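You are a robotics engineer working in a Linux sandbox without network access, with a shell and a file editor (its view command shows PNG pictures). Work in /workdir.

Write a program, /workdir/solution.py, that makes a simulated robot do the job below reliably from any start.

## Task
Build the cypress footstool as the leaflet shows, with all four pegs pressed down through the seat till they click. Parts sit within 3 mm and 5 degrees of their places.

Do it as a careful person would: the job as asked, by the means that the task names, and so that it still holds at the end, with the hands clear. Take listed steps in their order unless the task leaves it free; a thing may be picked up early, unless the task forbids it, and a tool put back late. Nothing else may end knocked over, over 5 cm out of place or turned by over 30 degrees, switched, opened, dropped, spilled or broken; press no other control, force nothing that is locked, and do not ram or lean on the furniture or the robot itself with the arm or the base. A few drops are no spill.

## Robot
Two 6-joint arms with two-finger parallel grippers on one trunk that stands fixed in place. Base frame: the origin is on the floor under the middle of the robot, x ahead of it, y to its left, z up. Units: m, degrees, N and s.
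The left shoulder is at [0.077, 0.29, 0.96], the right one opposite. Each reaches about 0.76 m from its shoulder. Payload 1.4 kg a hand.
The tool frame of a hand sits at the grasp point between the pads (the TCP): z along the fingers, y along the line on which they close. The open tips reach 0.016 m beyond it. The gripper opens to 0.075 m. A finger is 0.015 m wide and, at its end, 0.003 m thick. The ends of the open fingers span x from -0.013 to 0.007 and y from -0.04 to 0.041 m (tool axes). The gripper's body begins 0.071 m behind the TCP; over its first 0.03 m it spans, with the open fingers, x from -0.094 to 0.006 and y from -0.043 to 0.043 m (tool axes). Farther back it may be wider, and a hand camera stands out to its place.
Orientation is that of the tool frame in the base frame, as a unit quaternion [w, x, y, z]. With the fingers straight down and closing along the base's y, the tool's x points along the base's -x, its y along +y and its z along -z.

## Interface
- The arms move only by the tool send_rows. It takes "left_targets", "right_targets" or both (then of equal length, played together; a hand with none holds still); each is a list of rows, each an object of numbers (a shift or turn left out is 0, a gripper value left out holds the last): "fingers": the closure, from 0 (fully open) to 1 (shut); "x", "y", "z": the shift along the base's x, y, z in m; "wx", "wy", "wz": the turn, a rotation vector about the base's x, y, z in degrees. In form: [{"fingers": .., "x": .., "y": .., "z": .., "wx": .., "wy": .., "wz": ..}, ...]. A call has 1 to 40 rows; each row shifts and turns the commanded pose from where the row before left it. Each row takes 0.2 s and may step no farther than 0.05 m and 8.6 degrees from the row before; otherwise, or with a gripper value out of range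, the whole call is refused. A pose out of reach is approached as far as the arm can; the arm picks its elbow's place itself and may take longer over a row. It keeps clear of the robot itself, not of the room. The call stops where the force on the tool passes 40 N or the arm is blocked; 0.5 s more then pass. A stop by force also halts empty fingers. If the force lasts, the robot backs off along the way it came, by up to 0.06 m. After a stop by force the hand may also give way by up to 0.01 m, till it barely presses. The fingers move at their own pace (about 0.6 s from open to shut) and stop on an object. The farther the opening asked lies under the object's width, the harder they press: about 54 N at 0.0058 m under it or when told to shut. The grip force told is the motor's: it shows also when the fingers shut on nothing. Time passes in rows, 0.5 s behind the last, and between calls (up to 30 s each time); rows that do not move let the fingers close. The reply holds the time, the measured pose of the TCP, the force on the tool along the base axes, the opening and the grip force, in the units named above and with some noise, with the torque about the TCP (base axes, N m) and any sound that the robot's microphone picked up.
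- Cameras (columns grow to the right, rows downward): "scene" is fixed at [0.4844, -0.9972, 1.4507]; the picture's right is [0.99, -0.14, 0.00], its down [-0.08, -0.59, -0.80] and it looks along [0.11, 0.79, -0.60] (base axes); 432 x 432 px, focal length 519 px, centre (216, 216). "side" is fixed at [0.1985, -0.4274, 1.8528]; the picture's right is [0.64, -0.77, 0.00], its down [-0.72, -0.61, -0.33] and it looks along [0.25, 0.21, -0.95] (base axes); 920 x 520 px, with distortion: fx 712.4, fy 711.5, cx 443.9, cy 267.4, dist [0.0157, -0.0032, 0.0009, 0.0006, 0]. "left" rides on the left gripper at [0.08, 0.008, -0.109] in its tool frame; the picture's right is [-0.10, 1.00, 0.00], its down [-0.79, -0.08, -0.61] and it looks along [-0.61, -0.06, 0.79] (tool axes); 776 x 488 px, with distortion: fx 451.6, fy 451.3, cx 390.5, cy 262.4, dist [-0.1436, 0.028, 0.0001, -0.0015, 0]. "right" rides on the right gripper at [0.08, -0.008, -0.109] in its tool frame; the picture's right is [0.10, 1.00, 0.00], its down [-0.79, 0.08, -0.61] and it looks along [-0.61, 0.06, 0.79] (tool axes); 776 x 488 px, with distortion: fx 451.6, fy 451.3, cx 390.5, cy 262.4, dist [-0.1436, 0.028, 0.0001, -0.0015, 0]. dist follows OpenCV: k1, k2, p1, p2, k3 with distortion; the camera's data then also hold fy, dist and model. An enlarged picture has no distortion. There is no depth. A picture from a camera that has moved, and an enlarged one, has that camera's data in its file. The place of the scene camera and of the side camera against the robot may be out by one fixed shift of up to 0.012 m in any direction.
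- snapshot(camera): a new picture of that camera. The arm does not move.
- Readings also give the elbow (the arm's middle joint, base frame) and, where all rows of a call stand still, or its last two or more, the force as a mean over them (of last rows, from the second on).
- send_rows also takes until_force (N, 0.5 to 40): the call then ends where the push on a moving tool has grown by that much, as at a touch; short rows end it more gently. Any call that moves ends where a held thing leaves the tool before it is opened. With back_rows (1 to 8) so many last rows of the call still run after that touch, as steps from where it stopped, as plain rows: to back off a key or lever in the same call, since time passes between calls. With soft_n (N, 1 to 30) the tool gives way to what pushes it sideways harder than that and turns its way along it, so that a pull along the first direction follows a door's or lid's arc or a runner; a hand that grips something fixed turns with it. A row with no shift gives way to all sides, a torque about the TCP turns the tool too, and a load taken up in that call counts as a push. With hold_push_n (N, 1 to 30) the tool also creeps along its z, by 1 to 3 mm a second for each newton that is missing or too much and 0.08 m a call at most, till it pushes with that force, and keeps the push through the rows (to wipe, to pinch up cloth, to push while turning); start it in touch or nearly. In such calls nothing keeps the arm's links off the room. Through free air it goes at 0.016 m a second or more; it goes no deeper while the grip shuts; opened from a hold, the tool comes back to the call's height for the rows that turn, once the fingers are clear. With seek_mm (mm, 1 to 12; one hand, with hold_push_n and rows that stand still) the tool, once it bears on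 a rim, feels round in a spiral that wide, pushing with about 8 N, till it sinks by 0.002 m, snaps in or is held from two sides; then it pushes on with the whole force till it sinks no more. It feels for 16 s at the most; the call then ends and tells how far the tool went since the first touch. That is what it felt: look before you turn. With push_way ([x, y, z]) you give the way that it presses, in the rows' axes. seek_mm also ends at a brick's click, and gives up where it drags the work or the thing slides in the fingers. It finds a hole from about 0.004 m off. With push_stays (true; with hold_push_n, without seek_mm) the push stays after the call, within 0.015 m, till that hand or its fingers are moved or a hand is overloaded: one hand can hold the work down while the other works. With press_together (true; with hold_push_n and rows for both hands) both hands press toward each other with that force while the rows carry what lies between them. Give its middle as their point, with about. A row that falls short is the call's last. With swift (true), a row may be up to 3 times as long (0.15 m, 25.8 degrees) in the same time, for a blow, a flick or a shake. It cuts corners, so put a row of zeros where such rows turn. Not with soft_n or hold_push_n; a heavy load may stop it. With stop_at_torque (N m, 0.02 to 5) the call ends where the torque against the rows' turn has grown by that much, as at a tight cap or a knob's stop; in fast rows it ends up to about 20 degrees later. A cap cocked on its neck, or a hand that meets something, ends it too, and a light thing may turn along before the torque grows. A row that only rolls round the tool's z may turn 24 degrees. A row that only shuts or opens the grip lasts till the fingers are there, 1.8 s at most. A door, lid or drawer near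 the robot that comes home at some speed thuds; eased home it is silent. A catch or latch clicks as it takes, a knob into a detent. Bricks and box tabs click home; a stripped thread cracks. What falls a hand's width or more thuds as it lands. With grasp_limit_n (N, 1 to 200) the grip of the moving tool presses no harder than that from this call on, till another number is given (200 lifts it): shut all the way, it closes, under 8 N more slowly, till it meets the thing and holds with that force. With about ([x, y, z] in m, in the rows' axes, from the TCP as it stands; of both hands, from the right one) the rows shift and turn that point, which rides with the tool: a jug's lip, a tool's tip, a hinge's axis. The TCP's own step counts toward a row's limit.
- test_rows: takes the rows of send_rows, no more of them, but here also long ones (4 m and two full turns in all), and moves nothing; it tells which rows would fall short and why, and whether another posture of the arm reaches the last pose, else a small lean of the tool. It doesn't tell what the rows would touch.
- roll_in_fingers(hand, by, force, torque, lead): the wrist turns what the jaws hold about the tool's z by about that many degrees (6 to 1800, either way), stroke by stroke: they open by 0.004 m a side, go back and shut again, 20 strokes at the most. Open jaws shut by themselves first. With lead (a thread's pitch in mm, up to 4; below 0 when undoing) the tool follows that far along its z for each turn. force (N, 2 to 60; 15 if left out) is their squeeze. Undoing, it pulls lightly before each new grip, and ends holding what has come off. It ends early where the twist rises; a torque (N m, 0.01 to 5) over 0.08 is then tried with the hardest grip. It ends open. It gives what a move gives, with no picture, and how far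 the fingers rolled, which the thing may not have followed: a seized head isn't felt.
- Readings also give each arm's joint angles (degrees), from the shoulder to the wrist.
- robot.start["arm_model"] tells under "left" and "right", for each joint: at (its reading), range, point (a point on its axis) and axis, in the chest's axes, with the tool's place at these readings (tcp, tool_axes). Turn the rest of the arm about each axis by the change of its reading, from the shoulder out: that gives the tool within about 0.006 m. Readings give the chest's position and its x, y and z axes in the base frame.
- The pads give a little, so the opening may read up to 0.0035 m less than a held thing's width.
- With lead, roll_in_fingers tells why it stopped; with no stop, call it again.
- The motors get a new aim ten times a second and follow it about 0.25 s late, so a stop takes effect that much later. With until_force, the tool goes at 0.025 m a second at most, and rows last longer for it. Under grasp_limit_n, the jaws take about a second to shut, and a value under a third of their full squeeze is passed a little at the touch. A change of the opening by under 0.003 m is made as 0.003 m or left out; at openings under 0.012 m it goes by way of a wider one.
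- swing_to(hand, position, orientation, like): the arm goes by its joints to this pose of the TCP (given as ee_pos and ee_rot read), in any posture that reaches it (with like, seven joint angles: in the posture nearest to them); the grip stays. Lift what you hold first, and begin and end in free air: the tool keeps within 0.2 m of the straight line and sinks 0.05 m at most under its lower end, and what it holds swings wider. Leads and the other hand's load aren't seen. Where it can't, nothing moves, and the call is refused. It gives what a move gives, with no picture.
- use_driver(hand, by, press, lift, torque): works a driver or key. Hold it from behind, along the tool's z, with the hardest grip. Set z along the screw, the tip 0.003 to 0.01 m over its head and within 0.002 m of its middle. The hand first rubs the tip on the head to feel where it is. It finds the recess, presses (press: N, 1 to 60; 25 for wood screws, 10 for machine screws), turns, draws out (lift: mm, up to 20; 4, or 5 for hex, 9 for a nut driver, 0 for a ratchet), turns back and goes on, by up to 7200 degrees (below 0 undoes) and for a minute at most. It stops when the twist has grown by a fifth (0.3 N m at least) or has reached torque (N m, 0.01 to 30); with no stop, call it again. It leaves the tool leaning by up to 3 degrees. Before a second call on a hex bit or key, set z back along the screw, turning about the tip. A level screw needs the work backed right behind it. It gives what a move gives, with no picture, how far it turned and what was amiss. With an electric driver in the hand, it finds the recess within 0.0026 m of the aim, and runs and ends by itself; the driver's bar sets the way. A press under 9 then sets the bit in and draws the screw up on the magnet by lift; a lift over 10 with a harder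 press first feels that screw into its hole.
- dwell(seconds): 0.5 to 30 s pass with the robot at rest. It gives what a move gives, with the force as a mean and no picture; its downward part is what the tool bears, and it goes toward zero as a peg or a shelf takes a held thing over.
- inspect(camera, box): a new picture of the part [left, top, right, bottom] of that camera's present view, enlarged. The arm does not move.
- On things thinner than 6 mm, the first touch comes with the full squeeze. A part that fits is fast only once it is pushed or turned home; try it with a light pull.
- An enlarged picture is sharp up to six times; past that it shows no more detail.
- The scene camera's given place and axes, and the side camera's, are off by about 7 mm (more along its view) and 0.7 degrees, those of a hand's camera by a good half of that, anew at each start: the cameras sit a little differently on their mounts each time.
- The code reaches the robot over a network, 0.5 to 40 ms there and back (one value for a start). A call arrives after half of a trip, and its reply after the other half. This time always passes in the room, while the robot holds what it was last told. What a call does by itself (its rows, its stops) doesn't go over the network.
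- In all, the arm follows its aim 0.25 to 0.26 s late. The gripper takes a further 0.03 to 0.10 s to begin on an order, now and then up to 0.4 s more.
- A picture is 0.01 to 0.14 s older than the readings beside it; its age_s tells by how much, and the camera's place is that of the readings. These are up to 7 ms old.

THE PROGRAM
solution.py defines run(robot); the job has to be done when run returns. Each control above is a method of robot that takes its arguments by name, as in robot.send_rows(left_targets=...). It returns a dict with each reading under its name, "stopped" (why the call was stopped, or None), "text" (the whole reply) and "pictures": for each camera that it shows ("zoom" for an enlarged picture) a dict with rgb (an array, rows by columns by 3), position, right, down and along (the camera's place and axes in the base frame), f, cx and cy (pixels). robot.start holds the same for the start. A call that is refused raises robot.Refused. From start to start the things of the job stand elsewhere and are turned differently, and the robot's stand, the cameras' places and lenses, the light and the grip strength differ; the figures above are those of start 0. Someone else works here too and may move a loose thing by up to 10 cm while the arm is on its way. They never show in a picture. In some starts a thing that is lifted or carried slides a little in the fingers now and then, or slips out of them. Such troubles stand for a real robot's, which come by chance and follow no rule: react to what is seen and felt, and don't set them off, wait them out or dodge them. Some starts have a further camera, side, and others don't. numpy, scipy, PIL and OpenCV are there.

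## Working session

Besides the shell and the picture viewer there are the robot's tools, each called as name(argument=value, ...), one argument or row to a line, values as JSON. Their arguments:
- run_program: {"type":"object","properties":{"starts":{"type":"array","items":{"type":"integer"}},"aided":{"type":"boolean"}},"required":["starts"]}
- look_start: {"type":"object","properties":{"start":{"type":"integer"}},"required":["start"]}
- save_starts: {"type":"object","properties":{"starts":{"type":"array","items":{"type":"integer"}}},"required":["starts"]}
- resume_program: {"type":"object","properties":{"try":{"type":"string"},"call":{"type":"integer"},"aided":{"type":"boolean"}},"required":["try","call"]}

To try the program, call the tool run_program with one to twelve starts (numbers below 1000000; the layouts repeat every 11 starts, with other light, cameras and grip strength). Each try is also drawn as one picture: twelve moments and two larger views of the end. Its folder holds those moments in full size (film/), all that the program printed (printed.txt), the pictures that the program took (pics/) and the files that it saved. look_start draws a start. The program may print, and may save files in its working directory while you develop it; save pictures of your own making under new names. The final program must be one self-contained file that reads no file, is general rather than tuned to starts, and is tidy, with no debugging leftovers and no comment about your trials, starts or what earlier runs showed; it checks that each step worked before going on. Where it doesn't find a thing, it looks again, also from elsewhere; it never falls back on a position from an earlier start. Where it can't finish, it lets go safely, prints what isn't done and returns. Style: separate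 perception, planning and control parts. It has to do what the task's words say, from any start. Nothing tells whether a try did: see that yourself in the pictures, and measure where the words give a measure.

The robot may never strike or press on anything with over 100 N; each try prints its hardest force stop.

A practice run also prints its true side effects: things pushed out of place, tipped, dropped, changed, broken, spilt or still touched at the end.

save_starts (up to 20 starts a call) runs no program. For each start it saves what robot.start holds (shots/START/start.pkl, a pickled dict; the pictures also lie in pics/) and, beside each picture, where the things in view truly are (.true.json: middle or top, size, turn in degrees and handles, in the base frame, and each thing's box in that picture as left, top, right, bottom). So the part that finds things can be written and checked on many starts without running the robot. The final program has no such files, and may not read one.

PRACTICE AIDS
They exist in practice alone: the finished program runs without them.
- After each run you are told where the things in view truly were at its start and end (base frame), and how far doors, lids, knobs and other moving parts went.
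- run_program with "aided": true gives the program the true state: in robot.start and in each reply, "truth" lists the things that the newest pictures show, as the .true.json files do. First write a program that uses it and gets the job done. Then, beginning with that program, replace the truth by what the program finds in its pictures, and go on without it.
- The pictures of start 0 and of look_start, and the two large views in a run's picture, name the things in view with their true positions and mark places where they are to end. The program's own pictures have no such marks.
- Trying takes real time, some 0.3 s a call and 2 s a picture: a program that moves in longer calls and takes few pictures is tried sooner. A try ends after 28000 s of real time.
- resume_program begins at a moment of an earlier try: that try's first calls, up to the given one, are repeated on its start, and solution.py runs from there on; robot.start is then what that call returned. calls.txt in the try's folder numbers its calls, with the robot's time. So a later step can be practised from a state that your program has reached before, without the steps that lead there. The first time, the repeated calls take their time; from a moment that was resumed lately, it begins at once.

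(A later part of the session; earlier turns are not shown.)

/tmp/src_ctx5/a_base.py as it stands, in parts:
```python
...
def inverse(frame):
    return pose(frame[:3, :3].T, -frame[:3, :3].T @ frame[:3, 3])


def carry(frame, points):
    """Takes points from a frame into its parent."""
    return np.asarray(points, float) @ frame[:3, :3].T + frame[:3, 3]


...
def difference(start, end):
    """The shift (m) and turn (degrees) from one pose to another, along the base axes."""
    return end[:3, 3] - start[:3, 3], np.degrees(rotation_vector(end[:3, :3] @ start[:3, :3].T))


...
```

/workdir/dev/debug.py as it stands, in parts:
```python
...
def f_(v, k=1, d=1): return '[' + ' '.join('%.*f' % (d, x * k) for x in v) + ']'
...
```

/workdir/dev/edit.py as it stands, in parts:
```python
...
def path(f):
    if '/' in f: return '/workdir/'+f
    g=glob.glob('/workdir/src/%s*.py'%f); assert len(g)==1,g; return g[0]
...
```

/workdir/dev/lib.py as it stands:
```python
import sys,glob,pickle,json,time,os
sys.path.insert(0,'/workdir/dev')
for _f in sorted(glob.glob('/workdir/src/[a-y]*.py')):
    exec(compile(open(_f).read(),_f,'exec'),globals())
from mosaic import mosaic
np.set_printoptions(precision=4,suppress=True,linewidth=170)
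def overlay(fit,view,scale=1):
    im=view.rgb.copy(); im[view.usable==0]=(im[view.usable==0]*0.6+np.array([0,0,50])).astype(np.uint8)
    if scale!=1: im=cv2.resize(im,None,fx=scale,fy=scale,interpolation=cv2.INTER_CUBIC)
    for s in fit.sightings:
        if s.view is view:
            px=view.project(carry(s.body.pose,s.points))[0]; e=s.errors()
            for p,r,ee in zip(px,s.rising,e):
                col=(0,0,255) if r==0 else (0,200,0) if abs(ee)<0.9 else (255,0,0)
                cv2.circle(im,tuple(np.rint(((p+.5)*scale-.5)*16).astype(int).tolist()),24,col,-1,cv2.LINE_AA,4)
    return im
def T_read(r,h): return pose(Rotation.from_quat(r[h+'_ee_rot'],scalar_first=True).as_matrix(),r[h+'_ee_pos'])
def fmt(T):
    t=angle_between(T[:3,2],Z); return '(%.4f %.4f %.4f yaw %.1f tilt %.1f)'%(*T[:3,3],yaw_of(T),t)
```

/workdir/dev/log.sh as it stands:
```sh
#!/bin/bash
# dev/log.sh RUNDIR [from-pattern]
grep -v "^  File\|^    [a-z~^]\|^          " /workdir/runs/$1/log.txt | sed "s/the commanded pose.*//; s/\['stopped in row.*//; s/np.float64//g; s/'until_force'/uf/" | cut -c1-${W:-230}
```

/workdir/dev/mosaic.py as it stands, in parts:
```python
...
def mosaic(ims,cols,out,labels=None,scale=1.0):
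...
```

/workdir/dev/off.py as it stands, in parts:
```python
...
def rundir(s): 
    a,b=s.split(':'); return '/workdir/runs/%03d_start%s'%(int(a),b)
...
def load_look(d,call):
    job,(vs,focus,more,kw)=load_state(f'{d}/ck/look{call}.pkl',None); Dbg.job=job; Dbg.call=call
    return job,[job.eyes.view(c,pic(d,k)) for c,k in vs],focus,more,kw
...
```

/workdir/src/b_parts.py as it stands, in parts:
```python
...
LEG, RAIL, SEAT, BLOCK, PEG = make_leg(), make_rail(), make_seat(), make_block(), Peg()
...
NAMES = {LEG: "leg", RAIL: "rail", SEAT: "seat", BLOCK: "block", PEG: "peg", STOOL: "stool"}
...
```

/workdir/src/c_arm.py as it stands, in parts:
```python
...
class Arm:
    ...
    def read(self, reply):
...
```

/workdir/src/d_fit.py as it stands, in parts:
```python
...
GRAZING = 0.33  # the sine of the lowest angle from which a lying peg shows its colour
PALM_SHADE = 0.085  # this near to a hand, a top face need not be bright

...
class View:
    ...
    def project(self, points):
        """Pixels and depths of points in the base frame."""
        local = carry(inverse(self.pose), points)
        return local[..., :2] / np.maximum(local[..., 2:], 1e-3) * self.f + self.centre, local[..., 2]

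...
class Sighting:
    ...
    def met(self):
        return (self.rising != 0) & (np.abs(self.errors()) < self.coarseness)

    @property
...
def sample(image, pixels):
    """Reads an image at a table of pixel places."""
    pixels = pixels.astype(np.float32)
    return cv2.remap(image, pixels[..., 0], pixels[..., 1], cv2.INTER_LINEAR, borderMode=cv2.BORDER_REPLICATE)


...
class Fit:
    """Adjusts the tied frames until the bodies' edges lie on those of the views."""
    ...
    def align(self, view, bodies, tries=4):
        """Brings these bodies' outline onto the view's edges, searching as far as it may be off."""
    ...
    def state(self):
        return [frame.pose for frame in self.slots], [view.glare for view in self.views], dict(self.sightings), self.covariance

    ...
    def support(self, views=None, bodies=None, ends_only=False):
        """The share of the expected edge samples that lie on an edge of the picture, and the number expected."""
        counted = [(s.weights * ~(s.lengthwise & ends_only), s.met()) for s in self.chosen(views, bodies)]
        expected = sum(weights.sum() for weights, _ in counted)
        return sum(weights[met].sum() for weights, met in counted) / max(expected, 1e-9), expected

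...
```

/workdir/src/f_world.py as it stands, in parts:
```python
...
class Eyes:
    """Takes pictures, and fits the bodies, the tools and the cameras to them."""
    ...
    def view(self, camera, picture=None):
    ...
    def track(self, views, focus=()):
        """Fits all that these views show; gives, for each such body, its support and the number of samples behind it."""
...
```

```bash
cd /workdir && W=150 dev/log.sh 015_start29 | sed -n '326,345p' | grep -v "^park\|^withdraw"; echo; W=170 dev/log.sh 015_start26 | sed -n '205,222p;322,432p' | grep -v "^park\|^withdraw"; W=150 dev/log.sh 015_start26 | sed -n '437,452p' | grep -v "^park\|^withdraw"
```

```text
= site [380.2 -199.8 740.0] y90.5 t0.0 built 4 {1: 23.8} {3} 
   304 355s l n6 cmd[-46.6 -168.4 -4.9] 26.1d got[-47.3 -168.2 -5.0] F[1 0 0] w74.7 g0    
press   stool [380.2 -199.8 740.0] y-89.5 t0.0 
   305 356s r n5 cmd[103.5 13.4 -64.9] 13.9d got[101.0 13.4 -65.1] F[1 -0 0] w0.0 g45    
 look 306 r 0.2s S 0.82/422 tool r[0.2 0.5 0.3] 0.2 s[3 3 3]
   307 357s r n1 cmd[2.1 -0.3 -12.4] 0.3d got[3.0 -0.2 -12.3] F[-1 -1 0] w0.0 g45    
 look 308 r 0.2s S 0.82/411 tool r[-0.4 0.5 0.2] 0.2 s[1 1 1]
   309 358s r n1 cmd[-0.4 -0.6 -2.3] 0.0d got[-0.1 -0.4 -1.8] F[-1 0 2] w0.0 g46    
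   310 360s r n4 cmd[-0.3 0.1 -1.7] 0.2d got[-1.7 0.2 -1.4] F[1 0 4] w0.0 g45    
   311 361s r n4 cmd[-0.3 0.1 -2.8] 0.2d got[-0.3 0.5 -2.5] F[-1 -0 3] w0.0 g45    
   312 362s r n4 cmd[-0.0 -0.0 -2.3] 0.0d got[-0.3 -0.5 -1.8] F[-0 0 4] w0.0 g46    
   313 364s r n4 cmd[-0.1 0.0 -1.9] 0.0d got[-1.3 -0.1 -2.7] F[-1 -0 6] w0.0 g46    
   314 365s r n4 cmd[-0.3 0.1 -3.5] 0.1d got[-0.2 -0.2 -1.7] F[1 -0 10] w0.0 g45    
   315 366s r n4 cmd[-0.4 0.1 -3.0] 0.2d got[-0.1 0.0 -2.6] F[0 0 10] w0.0 g45    
   316 368s r n4 cmd[-0.1 0.0 -2.6] 0.0d got[-0.1 -0.3 -2.0] F[0 0 10] w0.0 g45   heard: snap ['heard']
   317 369s r n4 cmd[-0.1 0.0 -2.0] 0.0d got[-0.1 0.4 -1.8] F[-0 -1 13] w0.0 g45    
   318 370s r n4 cmd[1.2 -0.4 3.4] 0.7d got[0.2 0.1 0.7] F[0 -0 5] w0.0 g46    
   319 372s r n3 cmd[3.9 -0.1 30.4] 0.9d got[7.5 -0.5 28.0] F[-0 0 -1] w0.0 g45    
== step at call 319 372s 13:11:46

 look 182 l 0.3s S 0.94/330 d[0.0 0.5 0.0] 0.1 tool l[-1.1 -1.3 -1.5] 0.3 s[3 5 6]
   183 236s l n2 cmd[1.2 3.7 -29.1] 1.1d got[1.3 2.9 -28.7] F[-0 0 1] w0.0 g38    
 look 184 l 0.2s S 0.97/326 tool l[-0.5 -0.1 0.6] 0.2 s[2 3 3]
   185 238s l n2 cmd[-0.0 0.8 -17.3] 0.3d got[0.2 1.1 -17.2] F[-1 0 1] w0.0 g39    
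   186 242s l n16 cmd[-111.9 45.0 0.8] 0.1d got[-99.1 42.4 8.3] F[3 -1 2] w0.0 g38    
   187 242s l n1 cmd[4.7 -1.9 -0.0] 0.0d got[0.8 -0.9 -1.6] F[-2 1 4] w0.0 g38    
   188 243s l n1 cmd[2.3 -0.6 0.9] 0.6d got[0.6 -0.9 -0.4] F[-0 0 3] w0.0 g39    
   189 244s l n1 cmd[1.9 -0.0 1.2] 0.7d got[0.7 0.6 0.6] F[-0 -1 0] w0.0 g39    
   190 245s l n3 cmd[0.2 -0.0 34.8] 0.0d got[-7.0 1.6 26.5] F[-0 -0 -0] w0.0 g38    
   191 246s l n1 cmd[4.3 -1.0 5.0] 1.1d got[4.0 -0.9 5.9] F[1 -1 -1] w0.0 g38    
 look 192 l 0.3s S 0.38/320 tool
 look 192 l 0.2s S 0.38/320 tool
!! TROUBLE at 192 the seat is not where it was expected < drag look
== step at call 192 246s 13:06:38
   193 249s l n11 cmd[1.5 -0.2 159.5] 0.0d got[2.3 0.1 159.0] F[-1 -0 -1] w0.0 g39    
survey 
   291 361s r n1 cmd[-1.1 3.1 -0.4] 1.4d got[-0.6 2.9 -0.4] F[-1 -1 1] w32.0 g0    
   292 362s r n3 cmd[32.0 -11.0 -29.0] 0.3d got[31.8 -11.0 -29.5] F[-1 -1 1] w32.0 g0    
 look 293 r 0.2s  tool r[1.4 -0.0 -0.6] 0.3 s[3 3 3]
   294 363s r n1 cmd[-1.2 0.0 -2.8] 0.5d got[-1.6 0.1 -3.5] F[1 2 -1] w32.0 g0    
   295 365s r n8 cmd[0.0 0.1 -8.0] 0.0d got[0.9 -0.7 -0.7] F[-1 2 0] w32.0 g0 {uf: 8} STOP in row 8 (right hand): touch  
   296 366s r n1 cmd[0.0 0.0 0.0] 0.0d got[0.0 0.7 0.0] F[-0 -1 -1] w10.4 g50    
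   297 367s r n2 cmd[-0.1 -0.2 24.9] 0.0d got[-1.1 -1.1 23.1] F[1 -0 -0] w10.4 g50    
fit_in right   
   298 376s r n40 cmd[18.6 -83.3 175.4] 154.5d got[18.4 -81.4 175.3] F[0 -1 0] w10.3 g50    
   299 378s r n4 cmd[8.6 -13.2 -7.9] 18.2d got[9.1 -13.5 -6.5] F[0 2 -1] w10.4 g50    
 look 302 rcl 1.3s P* 0.61/33 d[-3.5 3.7 -3.3] 2.7 S 0.90/624 d[-1.0 0.7 0.0] 0.2 tool r[-1.7 2.4 -2.0] 0.5 s[3 4 4]
   303 380s r n2 cmd[4.3 -4.0 -14.8] 2.4d got[3.7 -4.7 -13.7] F[-2 -1 1] w10.4 g50    
   304 381s r n1 cmd[0.3 0.6 -0.8] 0.3d got[0.2 0.7 -1.7] F[-1 -0 0] w10.4 g50    
 look 307 rcl 1.3s P* 0.55/38 d[0.0 0.9 0.9] 1.5 S 0.90/559 tool r[0.4 0.4 0.7] 0.1 s[1 2 2]
   308 383s r n1 cmd[-0.2 -0.2 -1.8] 1.5d got[0.0 -0.6 -1.5] F[0 1 1] w10.4 g50    
   309 385s r n6 cmd[0.0 0.0 -10.3] 0.0d got[1.5 -1.9 -3.4] F[-2 -0 4] w10.4 g49 {uf: 8}   
   310 388s r n12 cmd[0.0 0.0 -11.2] 0.0d got[2.3 -2.7 -1.6] F[-4 -1 9] w10.4 g50 {uf: 8}   
   311 389s r n1 cmd[-0.0 -0.0 4.9] 0.0d got[0.0 0.2 1.1] F[-3 -0 5] w10.4 g50    
   312 389s r n1 cmd[-4.2 5.3 4.4] 4.1d got[-3.3 7.4 0.9] F[0 -1 2] w10.4 g50    
   313 390s r n1 cmd[-0.6 -1.1 2.0] 0.6d got[-0.2 -0.7 0.2] F[1 0 2] w10.4 g50    
   314 391s r n1 cmd[-0.5 -0.7 1.9] 0.7d got[-1.1 0.7 0.4] F[2 1 2] w10.4 g50    
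   315 392s r n1 cmd[0.2 -1.1 1.7] 0.7d got[-0.4 -0.1 -0.1] F[1 1 1] w10.4 g50    
 look 318 rcl 1.3s P* 0.56/27 d[1.0 -1.2 -0.8] 1.2 S 0.87/531 tool r[1.1 -1.3 -0.3] 0.4 s[2 3 3]
   319 394s r n1 cmd[-0.4 0.0 2.6] 2.1d got[-2.9 0.8 -1.0] F[-0 -2 0] w10.4 g50    
   320 394s r n1 cmd[1.5 -0.5 2.2] 1.1d got[0.9 -1.1 1.2] F[-1 -1 0] w10.4 g51    
   321 395s r n1 cmd[1.0 0.2 1.4] 0.7d got[0.9 -0.2 1.0] F[1 1 -1] w10.4 g50    
   322 396s r n1 cmd[0.4 0.3 0.8] 0.2d got[0.4 -0.2 0.0] F[-0 -1 0] w10.4 g50    
   323 397s r n1 cmd[0.2 0.4 0.8] 0.2d got[-0.5 0.6 0.8] F[0 -1 -1] w10.4 g50    
   324 397s r n1 cmd[0.5 0.1 0.3] 0.2d got[1.0 0.3 0.8] F[-0 -1 -0] w10.4 g50    
   325 399s r n6 cmd[0.0 0.0 -10.2] 0.0d got[0.6 -1.0 -4.8] F[-1 1 3] w10.4 g50 {uf: 8}   
   326 402s r n10 cmd[0.0 0.0 -9.5] 0.0d got[0.8 -3.4 -2.2] F[-3 -1 6] w10.4 g50 {uf: 8}   
   327 402s r n1 cmd[-0.0 -0.0 7.1] 0.0d got[-0.2 1.7 1.4] F[-2 -0 3] w10.4 g50    
   328 403s r n1 cmd[-1.3 2.6 6.2] 2.7d got[-2.6 4.9 0.6] F[0 -1 -1] w10.4 g50    
   329 404s r n1 cmd[0.8 -1.4 3.3] 1.0d got[0.3 -0.3 1.3] F[0 0 -0] w10.4 g50    
   330 404s r n1 cmd[0.6 -1.2 2.5] 1.0d got[1.3 -1.4 3.1] F[-1 0 -0] w10.4 g50    
 look 333 rcl 1.2s P* 0.68/31 d[-0.8 1.8 -0.1] 1.4 S 0.88/538 tool r[-1.0 1.8 -0.8] 0.2 s[2 3 3]
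   334 407s r n1 cmd[1.3 -2.3 1.3] 0.6d got[0.9 -2.4 0.5] F[0 0 -1] w10.4 g50    
 look 337 rcl 1.2s P* 0.68/37 d[-0.4 0.8 -0.2] 0.6 S 0.86/556 tool r[-0.4 0.6 -0.5] 0.1 s[1 1 1]
   338 409s r n1 cmd[0.8 -0.5 -0.1] 0.6d got[0.6 -0.5 0.5] F[-0 0 1] w10.4 g50    
   339 411s r n6 cmd[0.0 0.1 -10.6] 0.0d got[1.2 -2.1 -4.1] F[-3 0 5] w10.3 g50 {uf: 8}   
   340 413s r n11 cmd[0.0 0.1 -10.8] 0.0d got[1.8 -2.8 -1.9] F[-3 0 8] w10.3 g50 {uf: 8}   
   341 414s r n1 cmd[-0.0 -0.0 5.6] 0.0d got[0.0 1.3 1.3] F[-2 -0 5] w10.3 g50    
!! TROUBLE at 341 the peg does not go in < fit_in
== step at call 341 414s 13:13:43
survey 
   342 416s l n6 cmd[23.3 80.4 -62.8] 25.7d got[23.0 80.9 -62.3] F[-1 0 -0] w74.8 g0    
 look 346 iclr 2.0s B 0.98/223 P 0.95/44 P 0.89/70 S 0.63/559 tool l[2.3 -1.2 0.0] 0.5 s[2 2 2] r[0.1 1.1 0.9] 0.4 s[1 2 2]
put_down right  
   347 427s r n38 cmd[-33.3 100.9 -150.6] 172.7d got[-35.5 104.5 -160.6] F[0 0 1] w10.4 g50    
 look 348 r 0.2s  tool r[2.7 -0.6 -3.0] 0.7 s[4 5 4]
   349 428s r n1 cmd[-1.8 -0.4 -9.8] 3.9d got[-2.5 0.3 -10.6] F[-0 -1 0] w10.4 g50    
   350 430s r n14 cmd[0.1 0.1 -13.5] 0.0d got[1.3 -0.1 0.1] F[0 1 0] w10.4 g50 {uf: 8} STOP in row 6 (right hand): touch  
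let_go right 
   351 430s r n1 cmd[0.0 0.0 0.0] 0.0d got[0.4 0.9 0.0] F[0 0 -1] w32.4 g0    
   352 432s r n4 cmd[-34.7 10.3 31.4] 0.1d got[-36.1 7.8 28.2] F[0 -0 -0] w32.4 g0    
 look 353 r 0.2s  tool r[-0.4 -0.4 -2.3] 0.2 s[3 3 3]
= site [505.7 -122.6 740.0] y120.3 t0.0 built 4  {1} 
   354 434s l n6 cmd[-6.6 4.6 -1.2] 30.8d got[-6.7 5.3 -0.7] F[0 -0 1] w74.8 g0    
take right peg [404.1 23.6 749.8] y17.5 t90.4  
   355 436s r n9 cmd[34.5 -8.4 83.4] 31.7d got[33.9 -7.4 85.1] F[-2 -2 -1] w32.4 g0    
 look 356 r 0.2s P 1.00/38 d[-2.1 2.8 -3.8] 1.7 tool r[-0.9 0.9 -0.6] 0.6 s[4 4 4]
   357 438s r n6 cmd[-28.0 10.4 -79.1] 28.9d got[-28.0 11.5 -78.9] F[1 0 1] w32.4 g0    
 look 358 r 0.3s P 0.79/33 d[0.5 -0.3 -0.0] 1.8 tool r[1.4 -1.0 -3.0] 0.5 s[4 4 4]
   359 440s r n1 cmd[-0.8 1.5 -0.7] 1.9d got[0.4 1.4 -0.4] F[-0 -2 1] w32.4 g0    
   360 441s r n3 cmd[31.3 -11.4 -29.1] 0.4d got[30.5 -11.8 -28.2] F[-0 -1 -0] w32.4 g0    
 look 361 r 0.3s  tool r[0.7 0.7 0.1] 0.3 s[3 3 3]
   362 442s r n1 cmd[0.2 -0.6 -4.8] 0.3d got[-0.7 -0.5 -4.7] F[0 0 1] w32.4 g0    
   363 443s r n1 cmd[0.6 -0.1 -0.1] 0.2d got[1.5 0.1 -0.4] F[-1 -2 1] w32.4 g0    
   364 444s r n8 cmd[0.0 0.0 -8.0] 0.0d got[0.2 -0.2 -0.8] F[-1 0 2] w32.4 g0 {uf: 8} STOP in row 6 (right hand): touch  
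   365 445s r n1 cmd[0.0 0.0 0.0] 0.0d got[0.2 0.5 0.2] F[-0 1 3] w10.4 g50    
   366 446s r n2 cmd[-0.1 -0.1 24.9] 0.0d got[-0.7 -1.3 22.5] F[0 0 -1] w10.4 g50    
fit_in right   
   367 456s r n40 cmd[108.9 -45.8 202.7] 173.1d got[109.0 -45.4 203.3] F[2 2 -1] w10.4 g50    
   368 457s r n5 cmd[-0.7 -6.9 -32.0] 1.2d got[-0.5 -7.1 -30.7] F[1 1 1] w10.4 g50    
 look 371 rcl 2.0s P* 0.94/33 d[-1.8 3.4 -4.1] 3.7 S 0.85/564 d[-0.6 0.8 0.1] 0.1 tool l[1.7 -0.9 -2.3] 0.4 s[2 3 3] r[-1.1 2.9 -0.8] 0.4 s[3 4 5]
   372 460s r n2 cmd[3.4 -3.1 -16.3] 3.0d got[3.7 -3.5 -16.0] F[1 0 1] w10.4 g50    
   373 461s r n1 cmd[-0.2 0.3 -0.2] 0.5d got[0.2 0.2 -1.2] F[0 -1 -0] w10.4 g50    
 look 376 rlc 1.1s P* 0.98/42 d[-0.2 0.3 0.5] 1.0 S 0.90/482 tool l[0.3 -0.6 -0.3] 0.1 s[1 1 1]
   377 463s r n1 cmd[0.0 0.2 -0.7] 1.1d got[-1.0 0.8 -1.9] F[1 0 -0] w10.4 g50    
   378 464s r n1 cmd[0.6 -0.3 0.7] 0.2d got[0.4 -0.9 0.9] F[-1 -0 -0] w10.4 g50    
   379 465s r n1 cmd[0.4 0.2 0.2] 0.1d got[0.7 -0.2 0.3] F[0 -1 -1] w10.4 g50    
   380 466s r n5 cmd[0.0 0.0 -10.0] 0.0d got[-0.3 0.1 -7.3] F[0 -0 1] w10.4 g50 {uf: 8}   
   381 468s r n7 cmd[0.0 0.0 -6.7] 0.0d got[0.3 0.5 -7.3] F[-0 0 1] w10.4 g50 {uf: 8}   
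let_go right 
   382 469s r n1 cmd[0.0 0.0 0.0] 0.0d got[0.2 0.0 -1.5] F[-2 -2 1] w32.4 g0    
   383 470s r n4 cmd[-27.2 15.7 36.2] 0.1d got[-27.3 15.6 34.6] F[1 -0 0] w32.4 g0    
 look 386 rlc 0.8s P 0.97/50 d[1.4 -0.2 -0.8] 13.0 S 0.89/578 d[0.2 -0.4 -0.0] 0.0 tool l[-0.3 -0.5 0.1] 0.0 s[0 1 1] r[0.7 -0.6 -1.6] 0.2 s[2 3 4]
== step at call 386 470s 13:15:58
= site [505.1 -121.9 740.0] y120.4 t0.0 built 4 {2: 23.2} {1} 
   387 473s l n4 cmd[-18.0 -82.3 3.2] 11.6d got[-18.3 -82.8 2.8] F[0 0 1] w74.8 g0    
press   stool [505.1 -121.9 740.0] y-59.6 t0.0 
   388 478s r n19 cmd[34.1 -21.0 -6.6] 118.2d got[34.8 -20.6 -3.6] F[-3 -2 -2] w0.0 g35    
 look 389 r 0.3s S 0.87/88 d[-0.5 1.1 -0.0] 0.2 tool r[-0.3 0.9 -0.1] 0.3 s[3 4 5]
   390 479s r n2 cmd[-1.0 0.6 -24.0] 0.5d got[-1.9 -0.1 -26.7] F[2 1 3] w0.0 g36    
   391 480s r n1 cmd[0.5 0.5 1.5] 0.2d got[1.7 1.0 3.4] F[-2 -1 -0] w0.0 g35    
 look 392 r 0.3s S 0.91/82 tool r[-0.4 1.3 -1.0] 0.3 s[2 3 3]
   393 481s r n1 cmd[-0.4 -1.6 -1.8] 0.4d got[-1.4 -1.2 -2.7] F[-0 0 0] w0.0 g35    
   394 482s r n1 cmd[0.6 -0.2 0.5] 0.0d got[0.2 -0.6 0.7] F[-1 -0 -0] w0.0 g35    
   395 482s r n1 cmd[0.5 0.2 0.1] 0.0d got[1.0 0.5 0.3] F[-4 -1 -1] w0.0 g35    
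   396 484s r n5 cmd[-3.7 -2.4 -5.6] 1.4d got[-2.0 -2.2 -4.3] F[-1 -1 2] w0.0 g35    
   397 486s r n6 cmd[-3.7 -2.3 -9.4] 1.4d got[-1.9 -1.9 -6.6] F[0 0 4] w0.0 g34    
   398 487s r n6 cmd[7.5 4.9 4.3] 2.8d got[1.8 1.5 0.8] F[-3 0 1] w0.0 g34    
   399 488s r n2 cmd[1.8 2.5 24.8] 1.3d got[4.1 4.4 24.5] F[-1 -1 -0] w0.0 g35    
 look 402 rlc 0.9s P 0.97/30 d[-1.2 -0.7 -6.3] 25.4 S 0.92/495 d[-0.7 -1.0 -0.0] 0.1 tool l[-0.7 0.6 0.7] 0.3 s[2 2 3] r[1.3 -1.9 -1.5] 0.1 s[2 3 3]
!! TROUBLE at 402 a peg did not click < press
== step at call 402 488s 13:16:41
   404 492s l n6 cmd[22.5 78.9 -3.2] 28.5d got[23.8 79.2 -2.8] F[-1 0 -1] w74.8 g0    
   405 495s r n12 cmd[-271.6 -279.6 18.8] 23.6d got[-270.9 -279.3 19.8] F[1 0 1] w74.7 g0    
 look 409 iclr 1.4s B 0.98/273 P 0.96/67 P 0.91/31 P 0.81/15 S 0.94/605 tool l[-0.5 -0.2 1.1] 0.4 s[3 2 3] r[-0.4 2.1 -0.1] 0.4 s[3 2 3]
= site [504.5 -121.6 740.0] y120.5 t0.0 built 4 {2: 31.6} {1} 
   410 499s l n5 cmd[-20.2 -81.4 60.8] 21.7d got[-21.4 -80.8 59.9] F[0 0 0] w74.8 g0    
press   stool [504.5 -121.6 740.0] y-59.5 t0.0 
   411 502s r n12 cmd[271.4 274.3 -65.0] 38.1d got[270.3 273.3 -65.0] F[2 1 0] w0.0 g35    
 look 412 r 0.4s S 1.00/55 tool r[-0.2 -0.6 -0.9] 0.5 s[3 4 5]
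   413 504s r n2 cmd[-1.1 4.6 -15.6] 0.7d got[-1.3 3.9 -16.3] F[3 2 2] w0.0 g35    
 look 414 r 0.3s S 0.98/87 tool r[0.8 -0.6 -0.9] 0.0 s[2 2 3]
   415 505s r n1 cmd[-0.7 1.4 -0.4] 0.3d got[1.1 1.3 -0.1] F[1 0 -0] w0.0 g36    
   416 505s r n1 cmd[-1.1 0.0 -0.2] 0.1d got[-1.3 0.4 -0.6] F[2 2 3] w0.0 g35    
   417 507s r n5 cmd[-3.5 -2.5 -5.4] 1.4d got[-1.8 -0.6 -1.8] F[1 2 5] w0.0 g35    
```

```bash
cd /workdir && for r in runs/015_*; do echo $r $(grep "^= site.*built 4 leg" $r/log.txt | head -1 | cut -d' ' -f10- | cut -c1-200); grep "^= site.*built 4  {[0-9]: " $r/log.txt | sed 's/.*built 4//' | tr '\n' ' '; echo; done; cd dev; W=500 C=3 python off.py 15:29 255 273 296; cp ../view/m1.png ../view/m2.png;  W=500 C=3 python off.py 15:26 307 337
```

```text
runs/015_start22 leg[0.7 -0.7 -0.0] y-0.1 t0.0 leg[-1.1 -0.7 0.0] y-0.0 t0.0 rail[-1.4 -0.5 1.0] y-0.2 t0.2 seat[-0.0 -0.1 0.0] y-0.0 t0.1

runs/015_start23 leg[0.3 -1.3 0.1] y0.0 t0.0 leg[0.4 -1.4 0.0] y0.1 t0.0 rail[0.6 -1.0 0.7] y0.7 t0.6 seat[0.1 0.1 0.1] y-0.0 t0.0

runs/015_start25 leg[0.7 -0.1 -0.0] y-0.2 t0.0 leg[-0.9 0.2 0.0] y0.1 t0.0 rail[-1.7 0.3 0.9] y-0.2 t0.3 seat[-0.4 -0.2 -0.6] y-0.0 t0.2

runs/015_start26 leg[0.0 -0.4 -0.0] y-0.0 t0.1 leg[0.4 -0.4 0.0] y0.1 t0.0 rail[0.2 -0.7 1.1] y0.1 t0.6 seat[-0.2 -0.1 0.5] y-0.0 t0.1

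runs/015_start27 leg[0.0 -0.1 0.0] y0.4 t0.0 leg[0.2 0.4 0.1] y0.3 t0.0 rail[1.1 -0.6 0.7] y0.4 t0.3 seat[-0.0 0.1 -0.0] y0.0 t0.1

runs/015_start28 leg[0.2 -1.0 0.0] y-0.2 t0.0 leg[-0.4 -0.3 0.1] y-0.4 t0.0 rail[0.2 -0.9 1.0] y0.4 t0.6 seat[-0.0 0.1 0.1] y0.0 t0.0

runs/015_start29 leg[0.5 1.4 0.0] y-0.3 t0.0 leg[0.5 1.0 0.0] y-0.2 t0.0 rail[-0.1 1.9 1.4] y-0.2 t0.1 seat[0.1 -0.2 0.5] y0.0 t0.1

runs/015_start31 leg[0.6 -0.6 -0.0] y-0.2 t0.0 leg[-0.4 -0.2 0.1] y-0.3 t0.0 rail[1.2 -1.0 0.8] y0.3 t0.4 seat[0.1 0.1 -0.2] y-0.0 t0.1
```

View /workdir/view/m2.png

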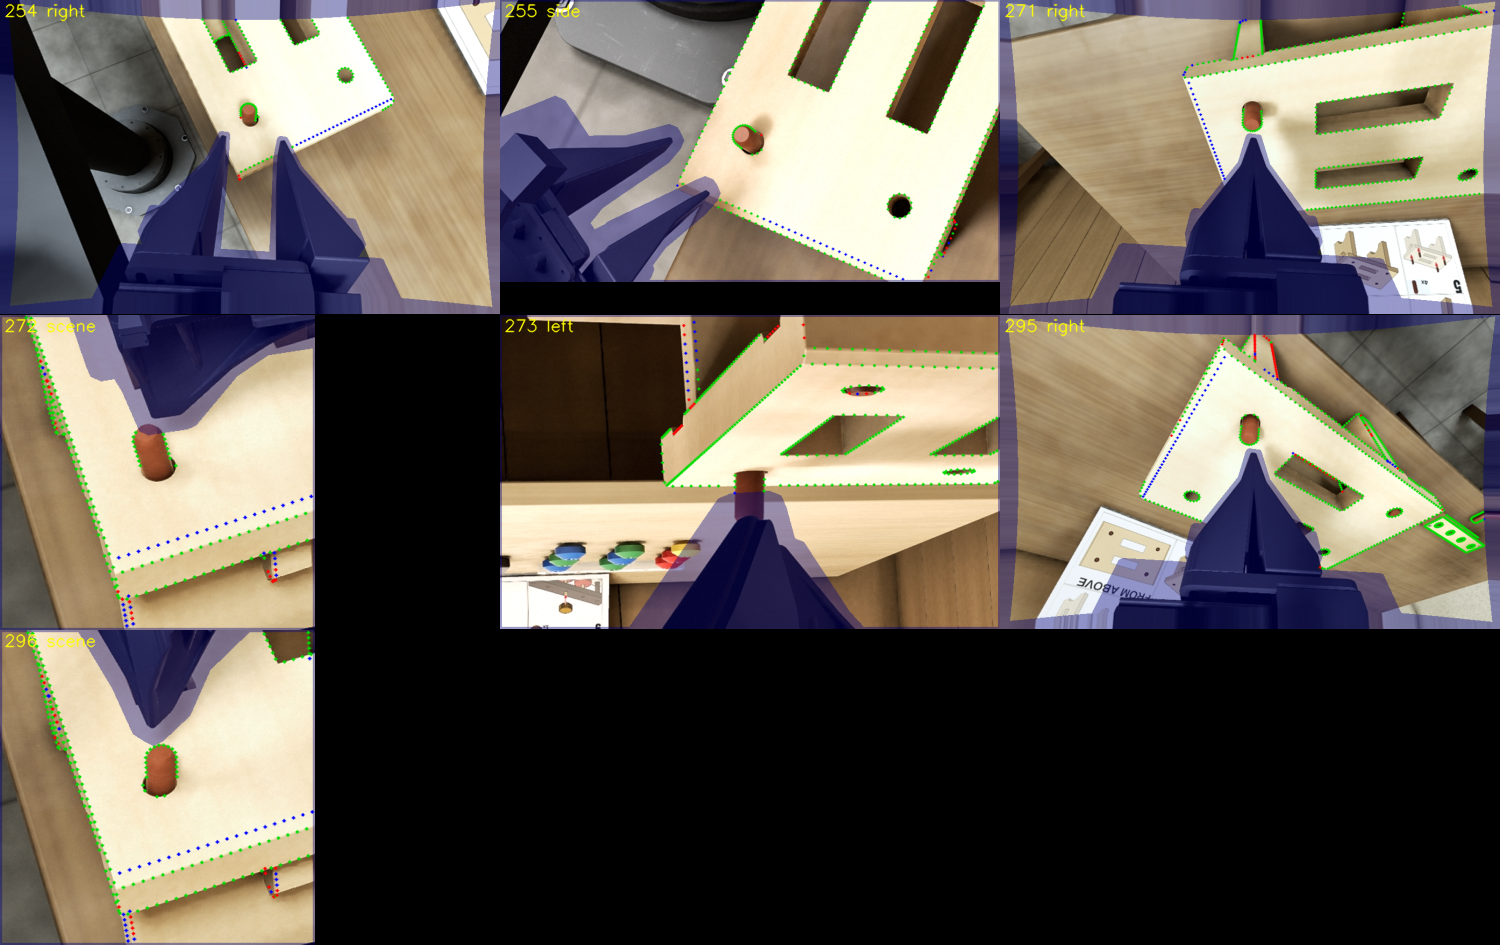

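View /workdir/view/m1.png

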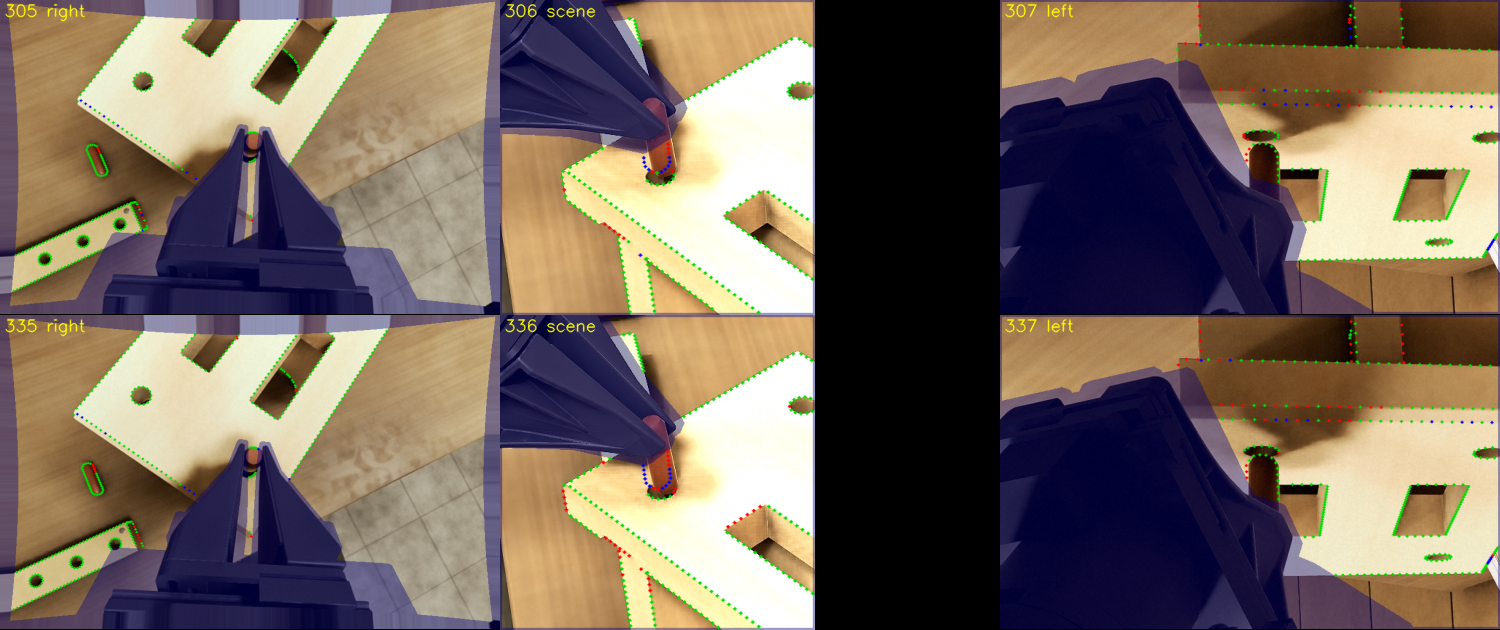

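```bash
cd /workdir/dev && cat > /tmp/t1.py <<'E'
import sys; sys.path.insert(0,'/workdir/dev')
from off import *
d=rundir('15:26')
for c in (302,307):
  for doubt in (None,0.005,0.008):
    job,views,focus,more,kw=load_look(d,c); e=job.eyes; arm=[a for a in job.arms if a.load][0]; peg=arm.load
    if doubt: e.doubts[peg]=doubt
    ih=arm.in_hand.copy()
    _al=Eyes._align; out=[]
    def al(fit,view,bodies,loads,focus):
        r=_al(fit,view,bodies,loads,focus); out.append('%s %.2f/%d'%(view.camera.name,*r[peg])); return r
    Eyes._align=staticmethod(al)
    s=e.track(views,focus); Eyes._align=staticmethod(_al)
    dd,rr=difference(ih,arm.in_hand)
    print(c,doubt,out,'%.2f'%s[peg][0],f_(dd,1000),f_(rr),'nominal',f_(difference(inverse(arm.grip.tool),arm.in_hand)[0],1000),f_(difference(inverse(arm.grip.tool),arm.in_hand)[1]))
E
python /tmp/t1.py
```

```text
302 None ['right 0.89/9', 'scene 0.15/13', 'left 0.91/11'] 0.61 [-2.6 -0.2 -0.7] [0.3 2.2 0.2] nominal [-2.6 -0.2 -1.3] [0.3 2.1 0.2]
302 0.005 ['right 0.89/9', 'scene 0.92/13', 'left 1.00/11'] 0.94 [-2.1 0.2 0.5] [-0.1 6.0 -0.1] nominal [-2.1 0.2 -0.1] [-0.1 5.9 -0.1]
302 0.008 ['right 1.00/9', 'scene 0.08/13', 'left 0.91/11'] 0.61 [-2.6 -0.2 -0.7] [0.2 2.2 0.2] nominal [-2.7 -0.2 -1.3] [0.2 2.1 0.2]
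307 None ['right 1.00/9', 'scene 0.12/16', 'left 0.77/13'] 0.55 [-0.3 -0.2 -0.5] [0.3 -1.4 0.3] nominal [-2.9 -0.4 -1.8] [0.6 0.7 0.5]
307 0.005 ['right 1.00/9', 'scene 0.38/13', 'left 0.77/13'] 0.69 [-0.4 -0.2 -0.6] [0.3 -1.8 0.3] nominal [-3.0 -0.4 -1.9] [0.6 0.3 0.6]
307 0.008 ['right 1.00/9', 'scene 0.38/16', 'left 0.77/13'] 0.66 [-0.4 -0.2 -0.6] [0.3 -1.9 0.3] nominal [-3.0 -0.4 -1.9] [0.6 0.2 0.6]
```

```bash
cd /workdir/dev && cat > /tmp/t1.py <<'E'
import sys; sys.path.insert(0,'/workdir/dev')
from off import *
import off
d=rundir('15:26'); ims=[]
G=Fit.align.__globals__
_lw=G['likely_warps']
def lw(view,sightings,reach,count):
    r=_lw(view,sightings,reach,count)
    if sightings[0].body.shape is PEG and len(sightings)==1:
        p=sightings[0].pixels; print(view.camera.name,'reach %.1f coarse %.1f'%(reach,sightings[0].coarseness),[f_((w(p)-p).mean(0)) for w in r])
        if view.camera.name=='scene':
            c=p.mean(0).astype(int); im=np.dstack([np.clip(view.red*1.6,0,255).astype(np.uint8)]*3).copy()
            for q in p: cv2.circle(im,tuple(q.astype(int).tolist()),1,(0,255,0),-1)
            ims.append(cv2.resize(im[c[1]-70:c[1]+50,c[0]-60:c[0]+60],None,fx=3,fy=3))
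            ims.append(cv2.resize(view.rgb[c[1]-70:c[1]+50,c[0]-60:c[0]+60],None,fx=3,fy=3))
    return r
G['likely_warps']=lw
_m=Fit.merit
def merit(self):
    m=_m(self); pegs=[s for s in self.sightings.values() if s.body.shape is PEG and s.view.camera.name=='scene']
    if pegs: print('   merit %.1f'%m, 'peg %.2f'%self.support([pegs[0].view],[pegs[0].body])[0],'all %.3f/%d'%self.support())
    return m
Fit.merit=merit
for c,doubt in ((302,None),(302,0.008)):
    job,views,focus,more,kw=load_look(d,c); e=job.eyes; arm=[a for a in job.arms if a.load][0]; peg=arm.load
    if doubt: e.doubts[peg]=doubt
    s=e.track(views,focus)
mosaic(ims,4,'/workdir/view/m1.png',range(len(ims)))
E
python /tmp/t1.py
```

```text
right reach 37.5 coarse 2.7 ['[0.0 6.0]']
scene reach 25.8 coarse 2.3 ['[9.0 3.0]', '[24.0 18.0]']
   merit 481.1 peg 0.08 all 0.931/568
   merit 483.0 peg 0.15 all 0.933/568
left reach 36.5 coarse 3.2 ['[3.0 -3.0]']
right reach 86.0 coarse 2.7 ['[0.0 9.0]', '[-57.0 45.0]']
scene reach 51.0 coarse 2.3 ['[9.0 9.0]', '[24.0 24.0]']
   merit 483.5 peg 0.08 all 0.933/568
   merit 482.8 peg 0.07 all 0.931/569
left reach 75.3 coarse 3.2 ['[3.0 -12.0]', '[63.0 -21.0]', '[72.0 -21.0]', '[63.0 -9.0]']
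```

View /workdir/view/m1.png

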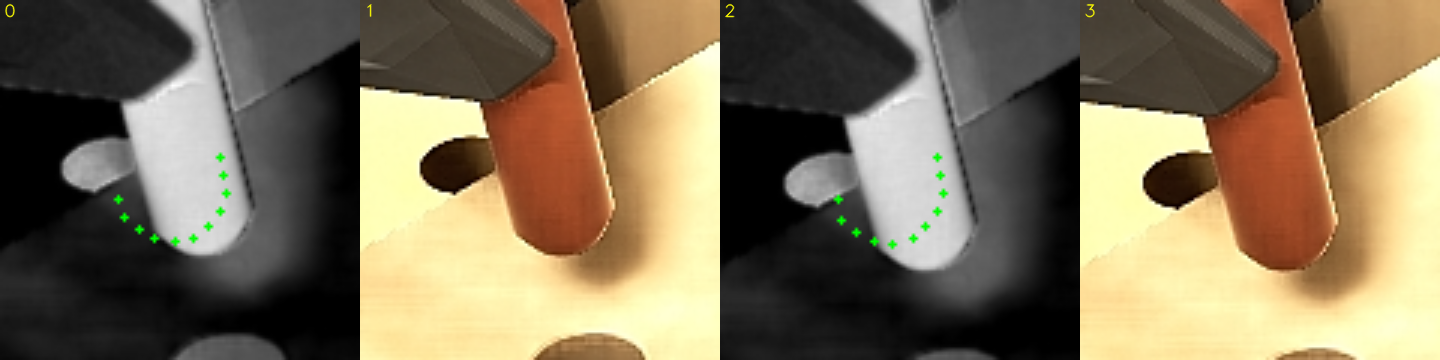

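```bash
cd /workdir && rm -rf /tmp/src_ctx6 && cp -r src /tmp/src_ctx6 && dev/ed <<'E'
sub('d',"""    scale: float = 1.0

    def errors""","""    scale: float = 1.0  # pixels beyond which an error counts less and less
    pull: float = 1.0

    def errors""")
sub('d',"""        start, outcomes = self.state(), []
        for warp""","""        start, outcomes = self.state(), []
        pull = math.sqrt(max(1.0, 300 / len(slopes)))
        for warp""")
sub('d',"s.found, s.rising, s.scale = warp(s.pixels), np.ones(len(s.points)), 15.0","s.found, s.rising, s.scale, s.pull = warp(s.pixels), np.ones(len(s.points)), 15.0, pull")
sub('d',"trust = np.sqrt(s.weights * np.abs(s.rising)) /","trust = s.pull * np.sqrt(s.weights * np.abs(s.rising)) /")
E
cat > /tmp/t1.py <<'E'
import sys; sys.path.insert(0,'/workdir/dev')
from off import *
d=rundir('15:26')
for c in (302,307,318,337):
  for doubt in (None,0.005,0.008):
    job,views,focus,more,kw=load_look(d,c); e=job.eyes; arm=[a for a in job.arms if a.load][0]; peg=arm.load
    if doubt: e.doubts[peg]=doubt
    ih=arm.in_hand.copy()
    _al=Eyes._align; out=[]
    def al(fit,view,bodies,loads,focus):
        r=_al(fit,view,bodies,loads,focus); out.append('%s %.2f/%d'%(view.camera.name,*r[peg])); return r
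    Eyes._align=staticmethod(al)
    s=e.track(views,focus); Eyes._align=staticmethod(_al)
    dd,rr=difference(ih,arm.in_hand)
    print(c,doubt,out,'%.2f'%s[peg][0],'nominal',f_(difference(inverse(arm.grip.tool),arm.in_hand)[0],1000),f_(difference(inverse(arm.grip.tool),arm.in_hand)[1]))
E
python /tmp/t1.py
```

```text
302 None ['right 0.89/9', 'scene 0.85/13', 'left 1.00/11'] 0.91 nominal [-2.1 0.2 -0.1] [-0.1 5.7 -0.1]
302 0.005 ['right 0.89/9', 'scene 1.00/13', 'left 1.00/11'] 0.97 nominal [-2.1 0.2 -0.1] [-0.1 5.9 -0.1]
302 0.008 ['right 1.00/9', 'scene 1.00/13', 'left 1.00/11'] 1.00 nominal [-2.1 0.3 -0.1] [-0.1 6.0 -0.1]
307 None ['right 1.00/9', 'scene 0.88/17', 'left 1.00/14'] 0.95 nominal [-2.3 0.1 0.0] [0.1 5.9 0.2]
307 0.005 ['right 1.00/9', 'scene 0.88/17', 'left 1.00/14'] 0.95 nominal [-2.3 0.1 0.0] [0.1 6.0 0.1]
307 0.008 ['right 1.00/9', 'scene 0.94/17', 'left 1.00/14'] 0.97 nominal [-2.3 0.1 0.0] [0.1 6.1 0.1]
318 None ['right 1.00/8', 'scene 0.83/12', 'left 1.00/6'] 0.92 nominal [-2.1 -0.1 -0.5] [0.4 5.3 0.4]
318 0.005 ['right 1.00/8', 'scene 0.77/13', 'left 1.00/7'] 0.89 nominal [-2.6 -0.0 0.2] [0.4 5.4 0.4]
318 0.008 ['right 1.00/9', 'scene 0.86/14', 'left 1.00/6'] 0.93 nominal [-2.1 -0.1 -0.4] [0.4 5.7 0.4]
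337 None ['right 0.88/8', 'scene 0.88/17', 'left 1.00/16'] 0.93 nominal [-2.4 -0.2 -0.2] [0.7 5.2 0.7]
337 0.005 ['right 0.88/8', 'scene 0.89/19', 'left 1.00/15'] 0.93 nominal [-2.4 -0.1 0.0] [0.6 5.7 0.6]
337 0.008 ['right 1.00/8', 'scene 0.89/19', 'left 1.00/15'] 0.95 nominal [-2.4 -0.1 0.0] [0.6 5.8 0.6]
```

```bash
cd /workdir && dev/ed <<'E'
sub('d',"""        return (self.rising != 0) & (np.abs(self.errors()) < self.coarseness)
""","""        if self.body.shape is PEG:
            core, _ = self.view.project(carry(self.body.pose, self.points * [0.3, 0.3, 0.9]))
            if np.median(sample(self.view.red, core[None])) < PEG_RED:
                return np.zeros(len(core), bool)
        return (self.rising != 0) & (np.abs(self.errors()) < self.coarseness)
""")
sub('d',"PALM_SHADE = ","PEG_RED = 55  # the least redness of a peg; wood and empty holes have less\nPALM_SHADE = ")
E
cat > dev/regress.py <<'E'
from off import *
import re
for d in [rundir(a) for a in sys.argv[1:]]:
    logged={}
    for m in re.finditer(r'^ look (\d+) \w+ \S+s (.*) tool',open(d+'/log.txt').read(),re.M):
        logged.setdefault(int(m.group(1)),[]).append(m.group(2))
    n=0; out=[]
    for c,texts in logged.items():
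        try: job,views,focus,more,kw=load_look(d,c)
        except Exception as e: continue
        old=sorted((k,float(v)) for k,v in re.findall(r'([A-Z])\*? (\d\.\d\d)/\d+',texts[-1]))
        if not old: continue
        s=job.eyes.track(views,focus,*more,**kw); n+=1
        new=sorted((NAMES[b.shape][0].upper(),round(float(v[0]),2)) for b,v in s.items() if b in focus)
        if len(old)!=len(new) or any(abs(a[1]-b[1])>0.12 for a,b in zip(old,new)): out.append('%d %s -> %s'%(c,' '.join('%s%.2f'%x for x in old),' '.join('%s%.2f'%x for x in new)))
    print(d[-11:],n,'; '.join(out),flush=True)
E
cd dev; (OMP_NUM_THREADS=1 python regress.py 15:22 15:23 15:25 15:26 > /tmp/reg1.txt 2>&1 &) ; OMP_NUM_THREADS=1 timeout 570 python regress.py 15:27 15:28 15:29 15:31; cat /tmp/reg1.txt
```

```text
015_start27 68 101 R0.65 -> R0.92; 267 B0.90 P0.75 P0.91 P0.95 S0.90 -> B0.90 P0.00 P0.91 P0.96 S0.90; 288 P1.00 S0.92 -> P0.60 S0.92
015_start28 78 
015_start29 77 
015_start31 66 
015_start22 71 
015_start23 80 287 P0.81 S0.88 -> P0.94 S0.88
015_start25 73 86 R0.77 -> R0.61
```

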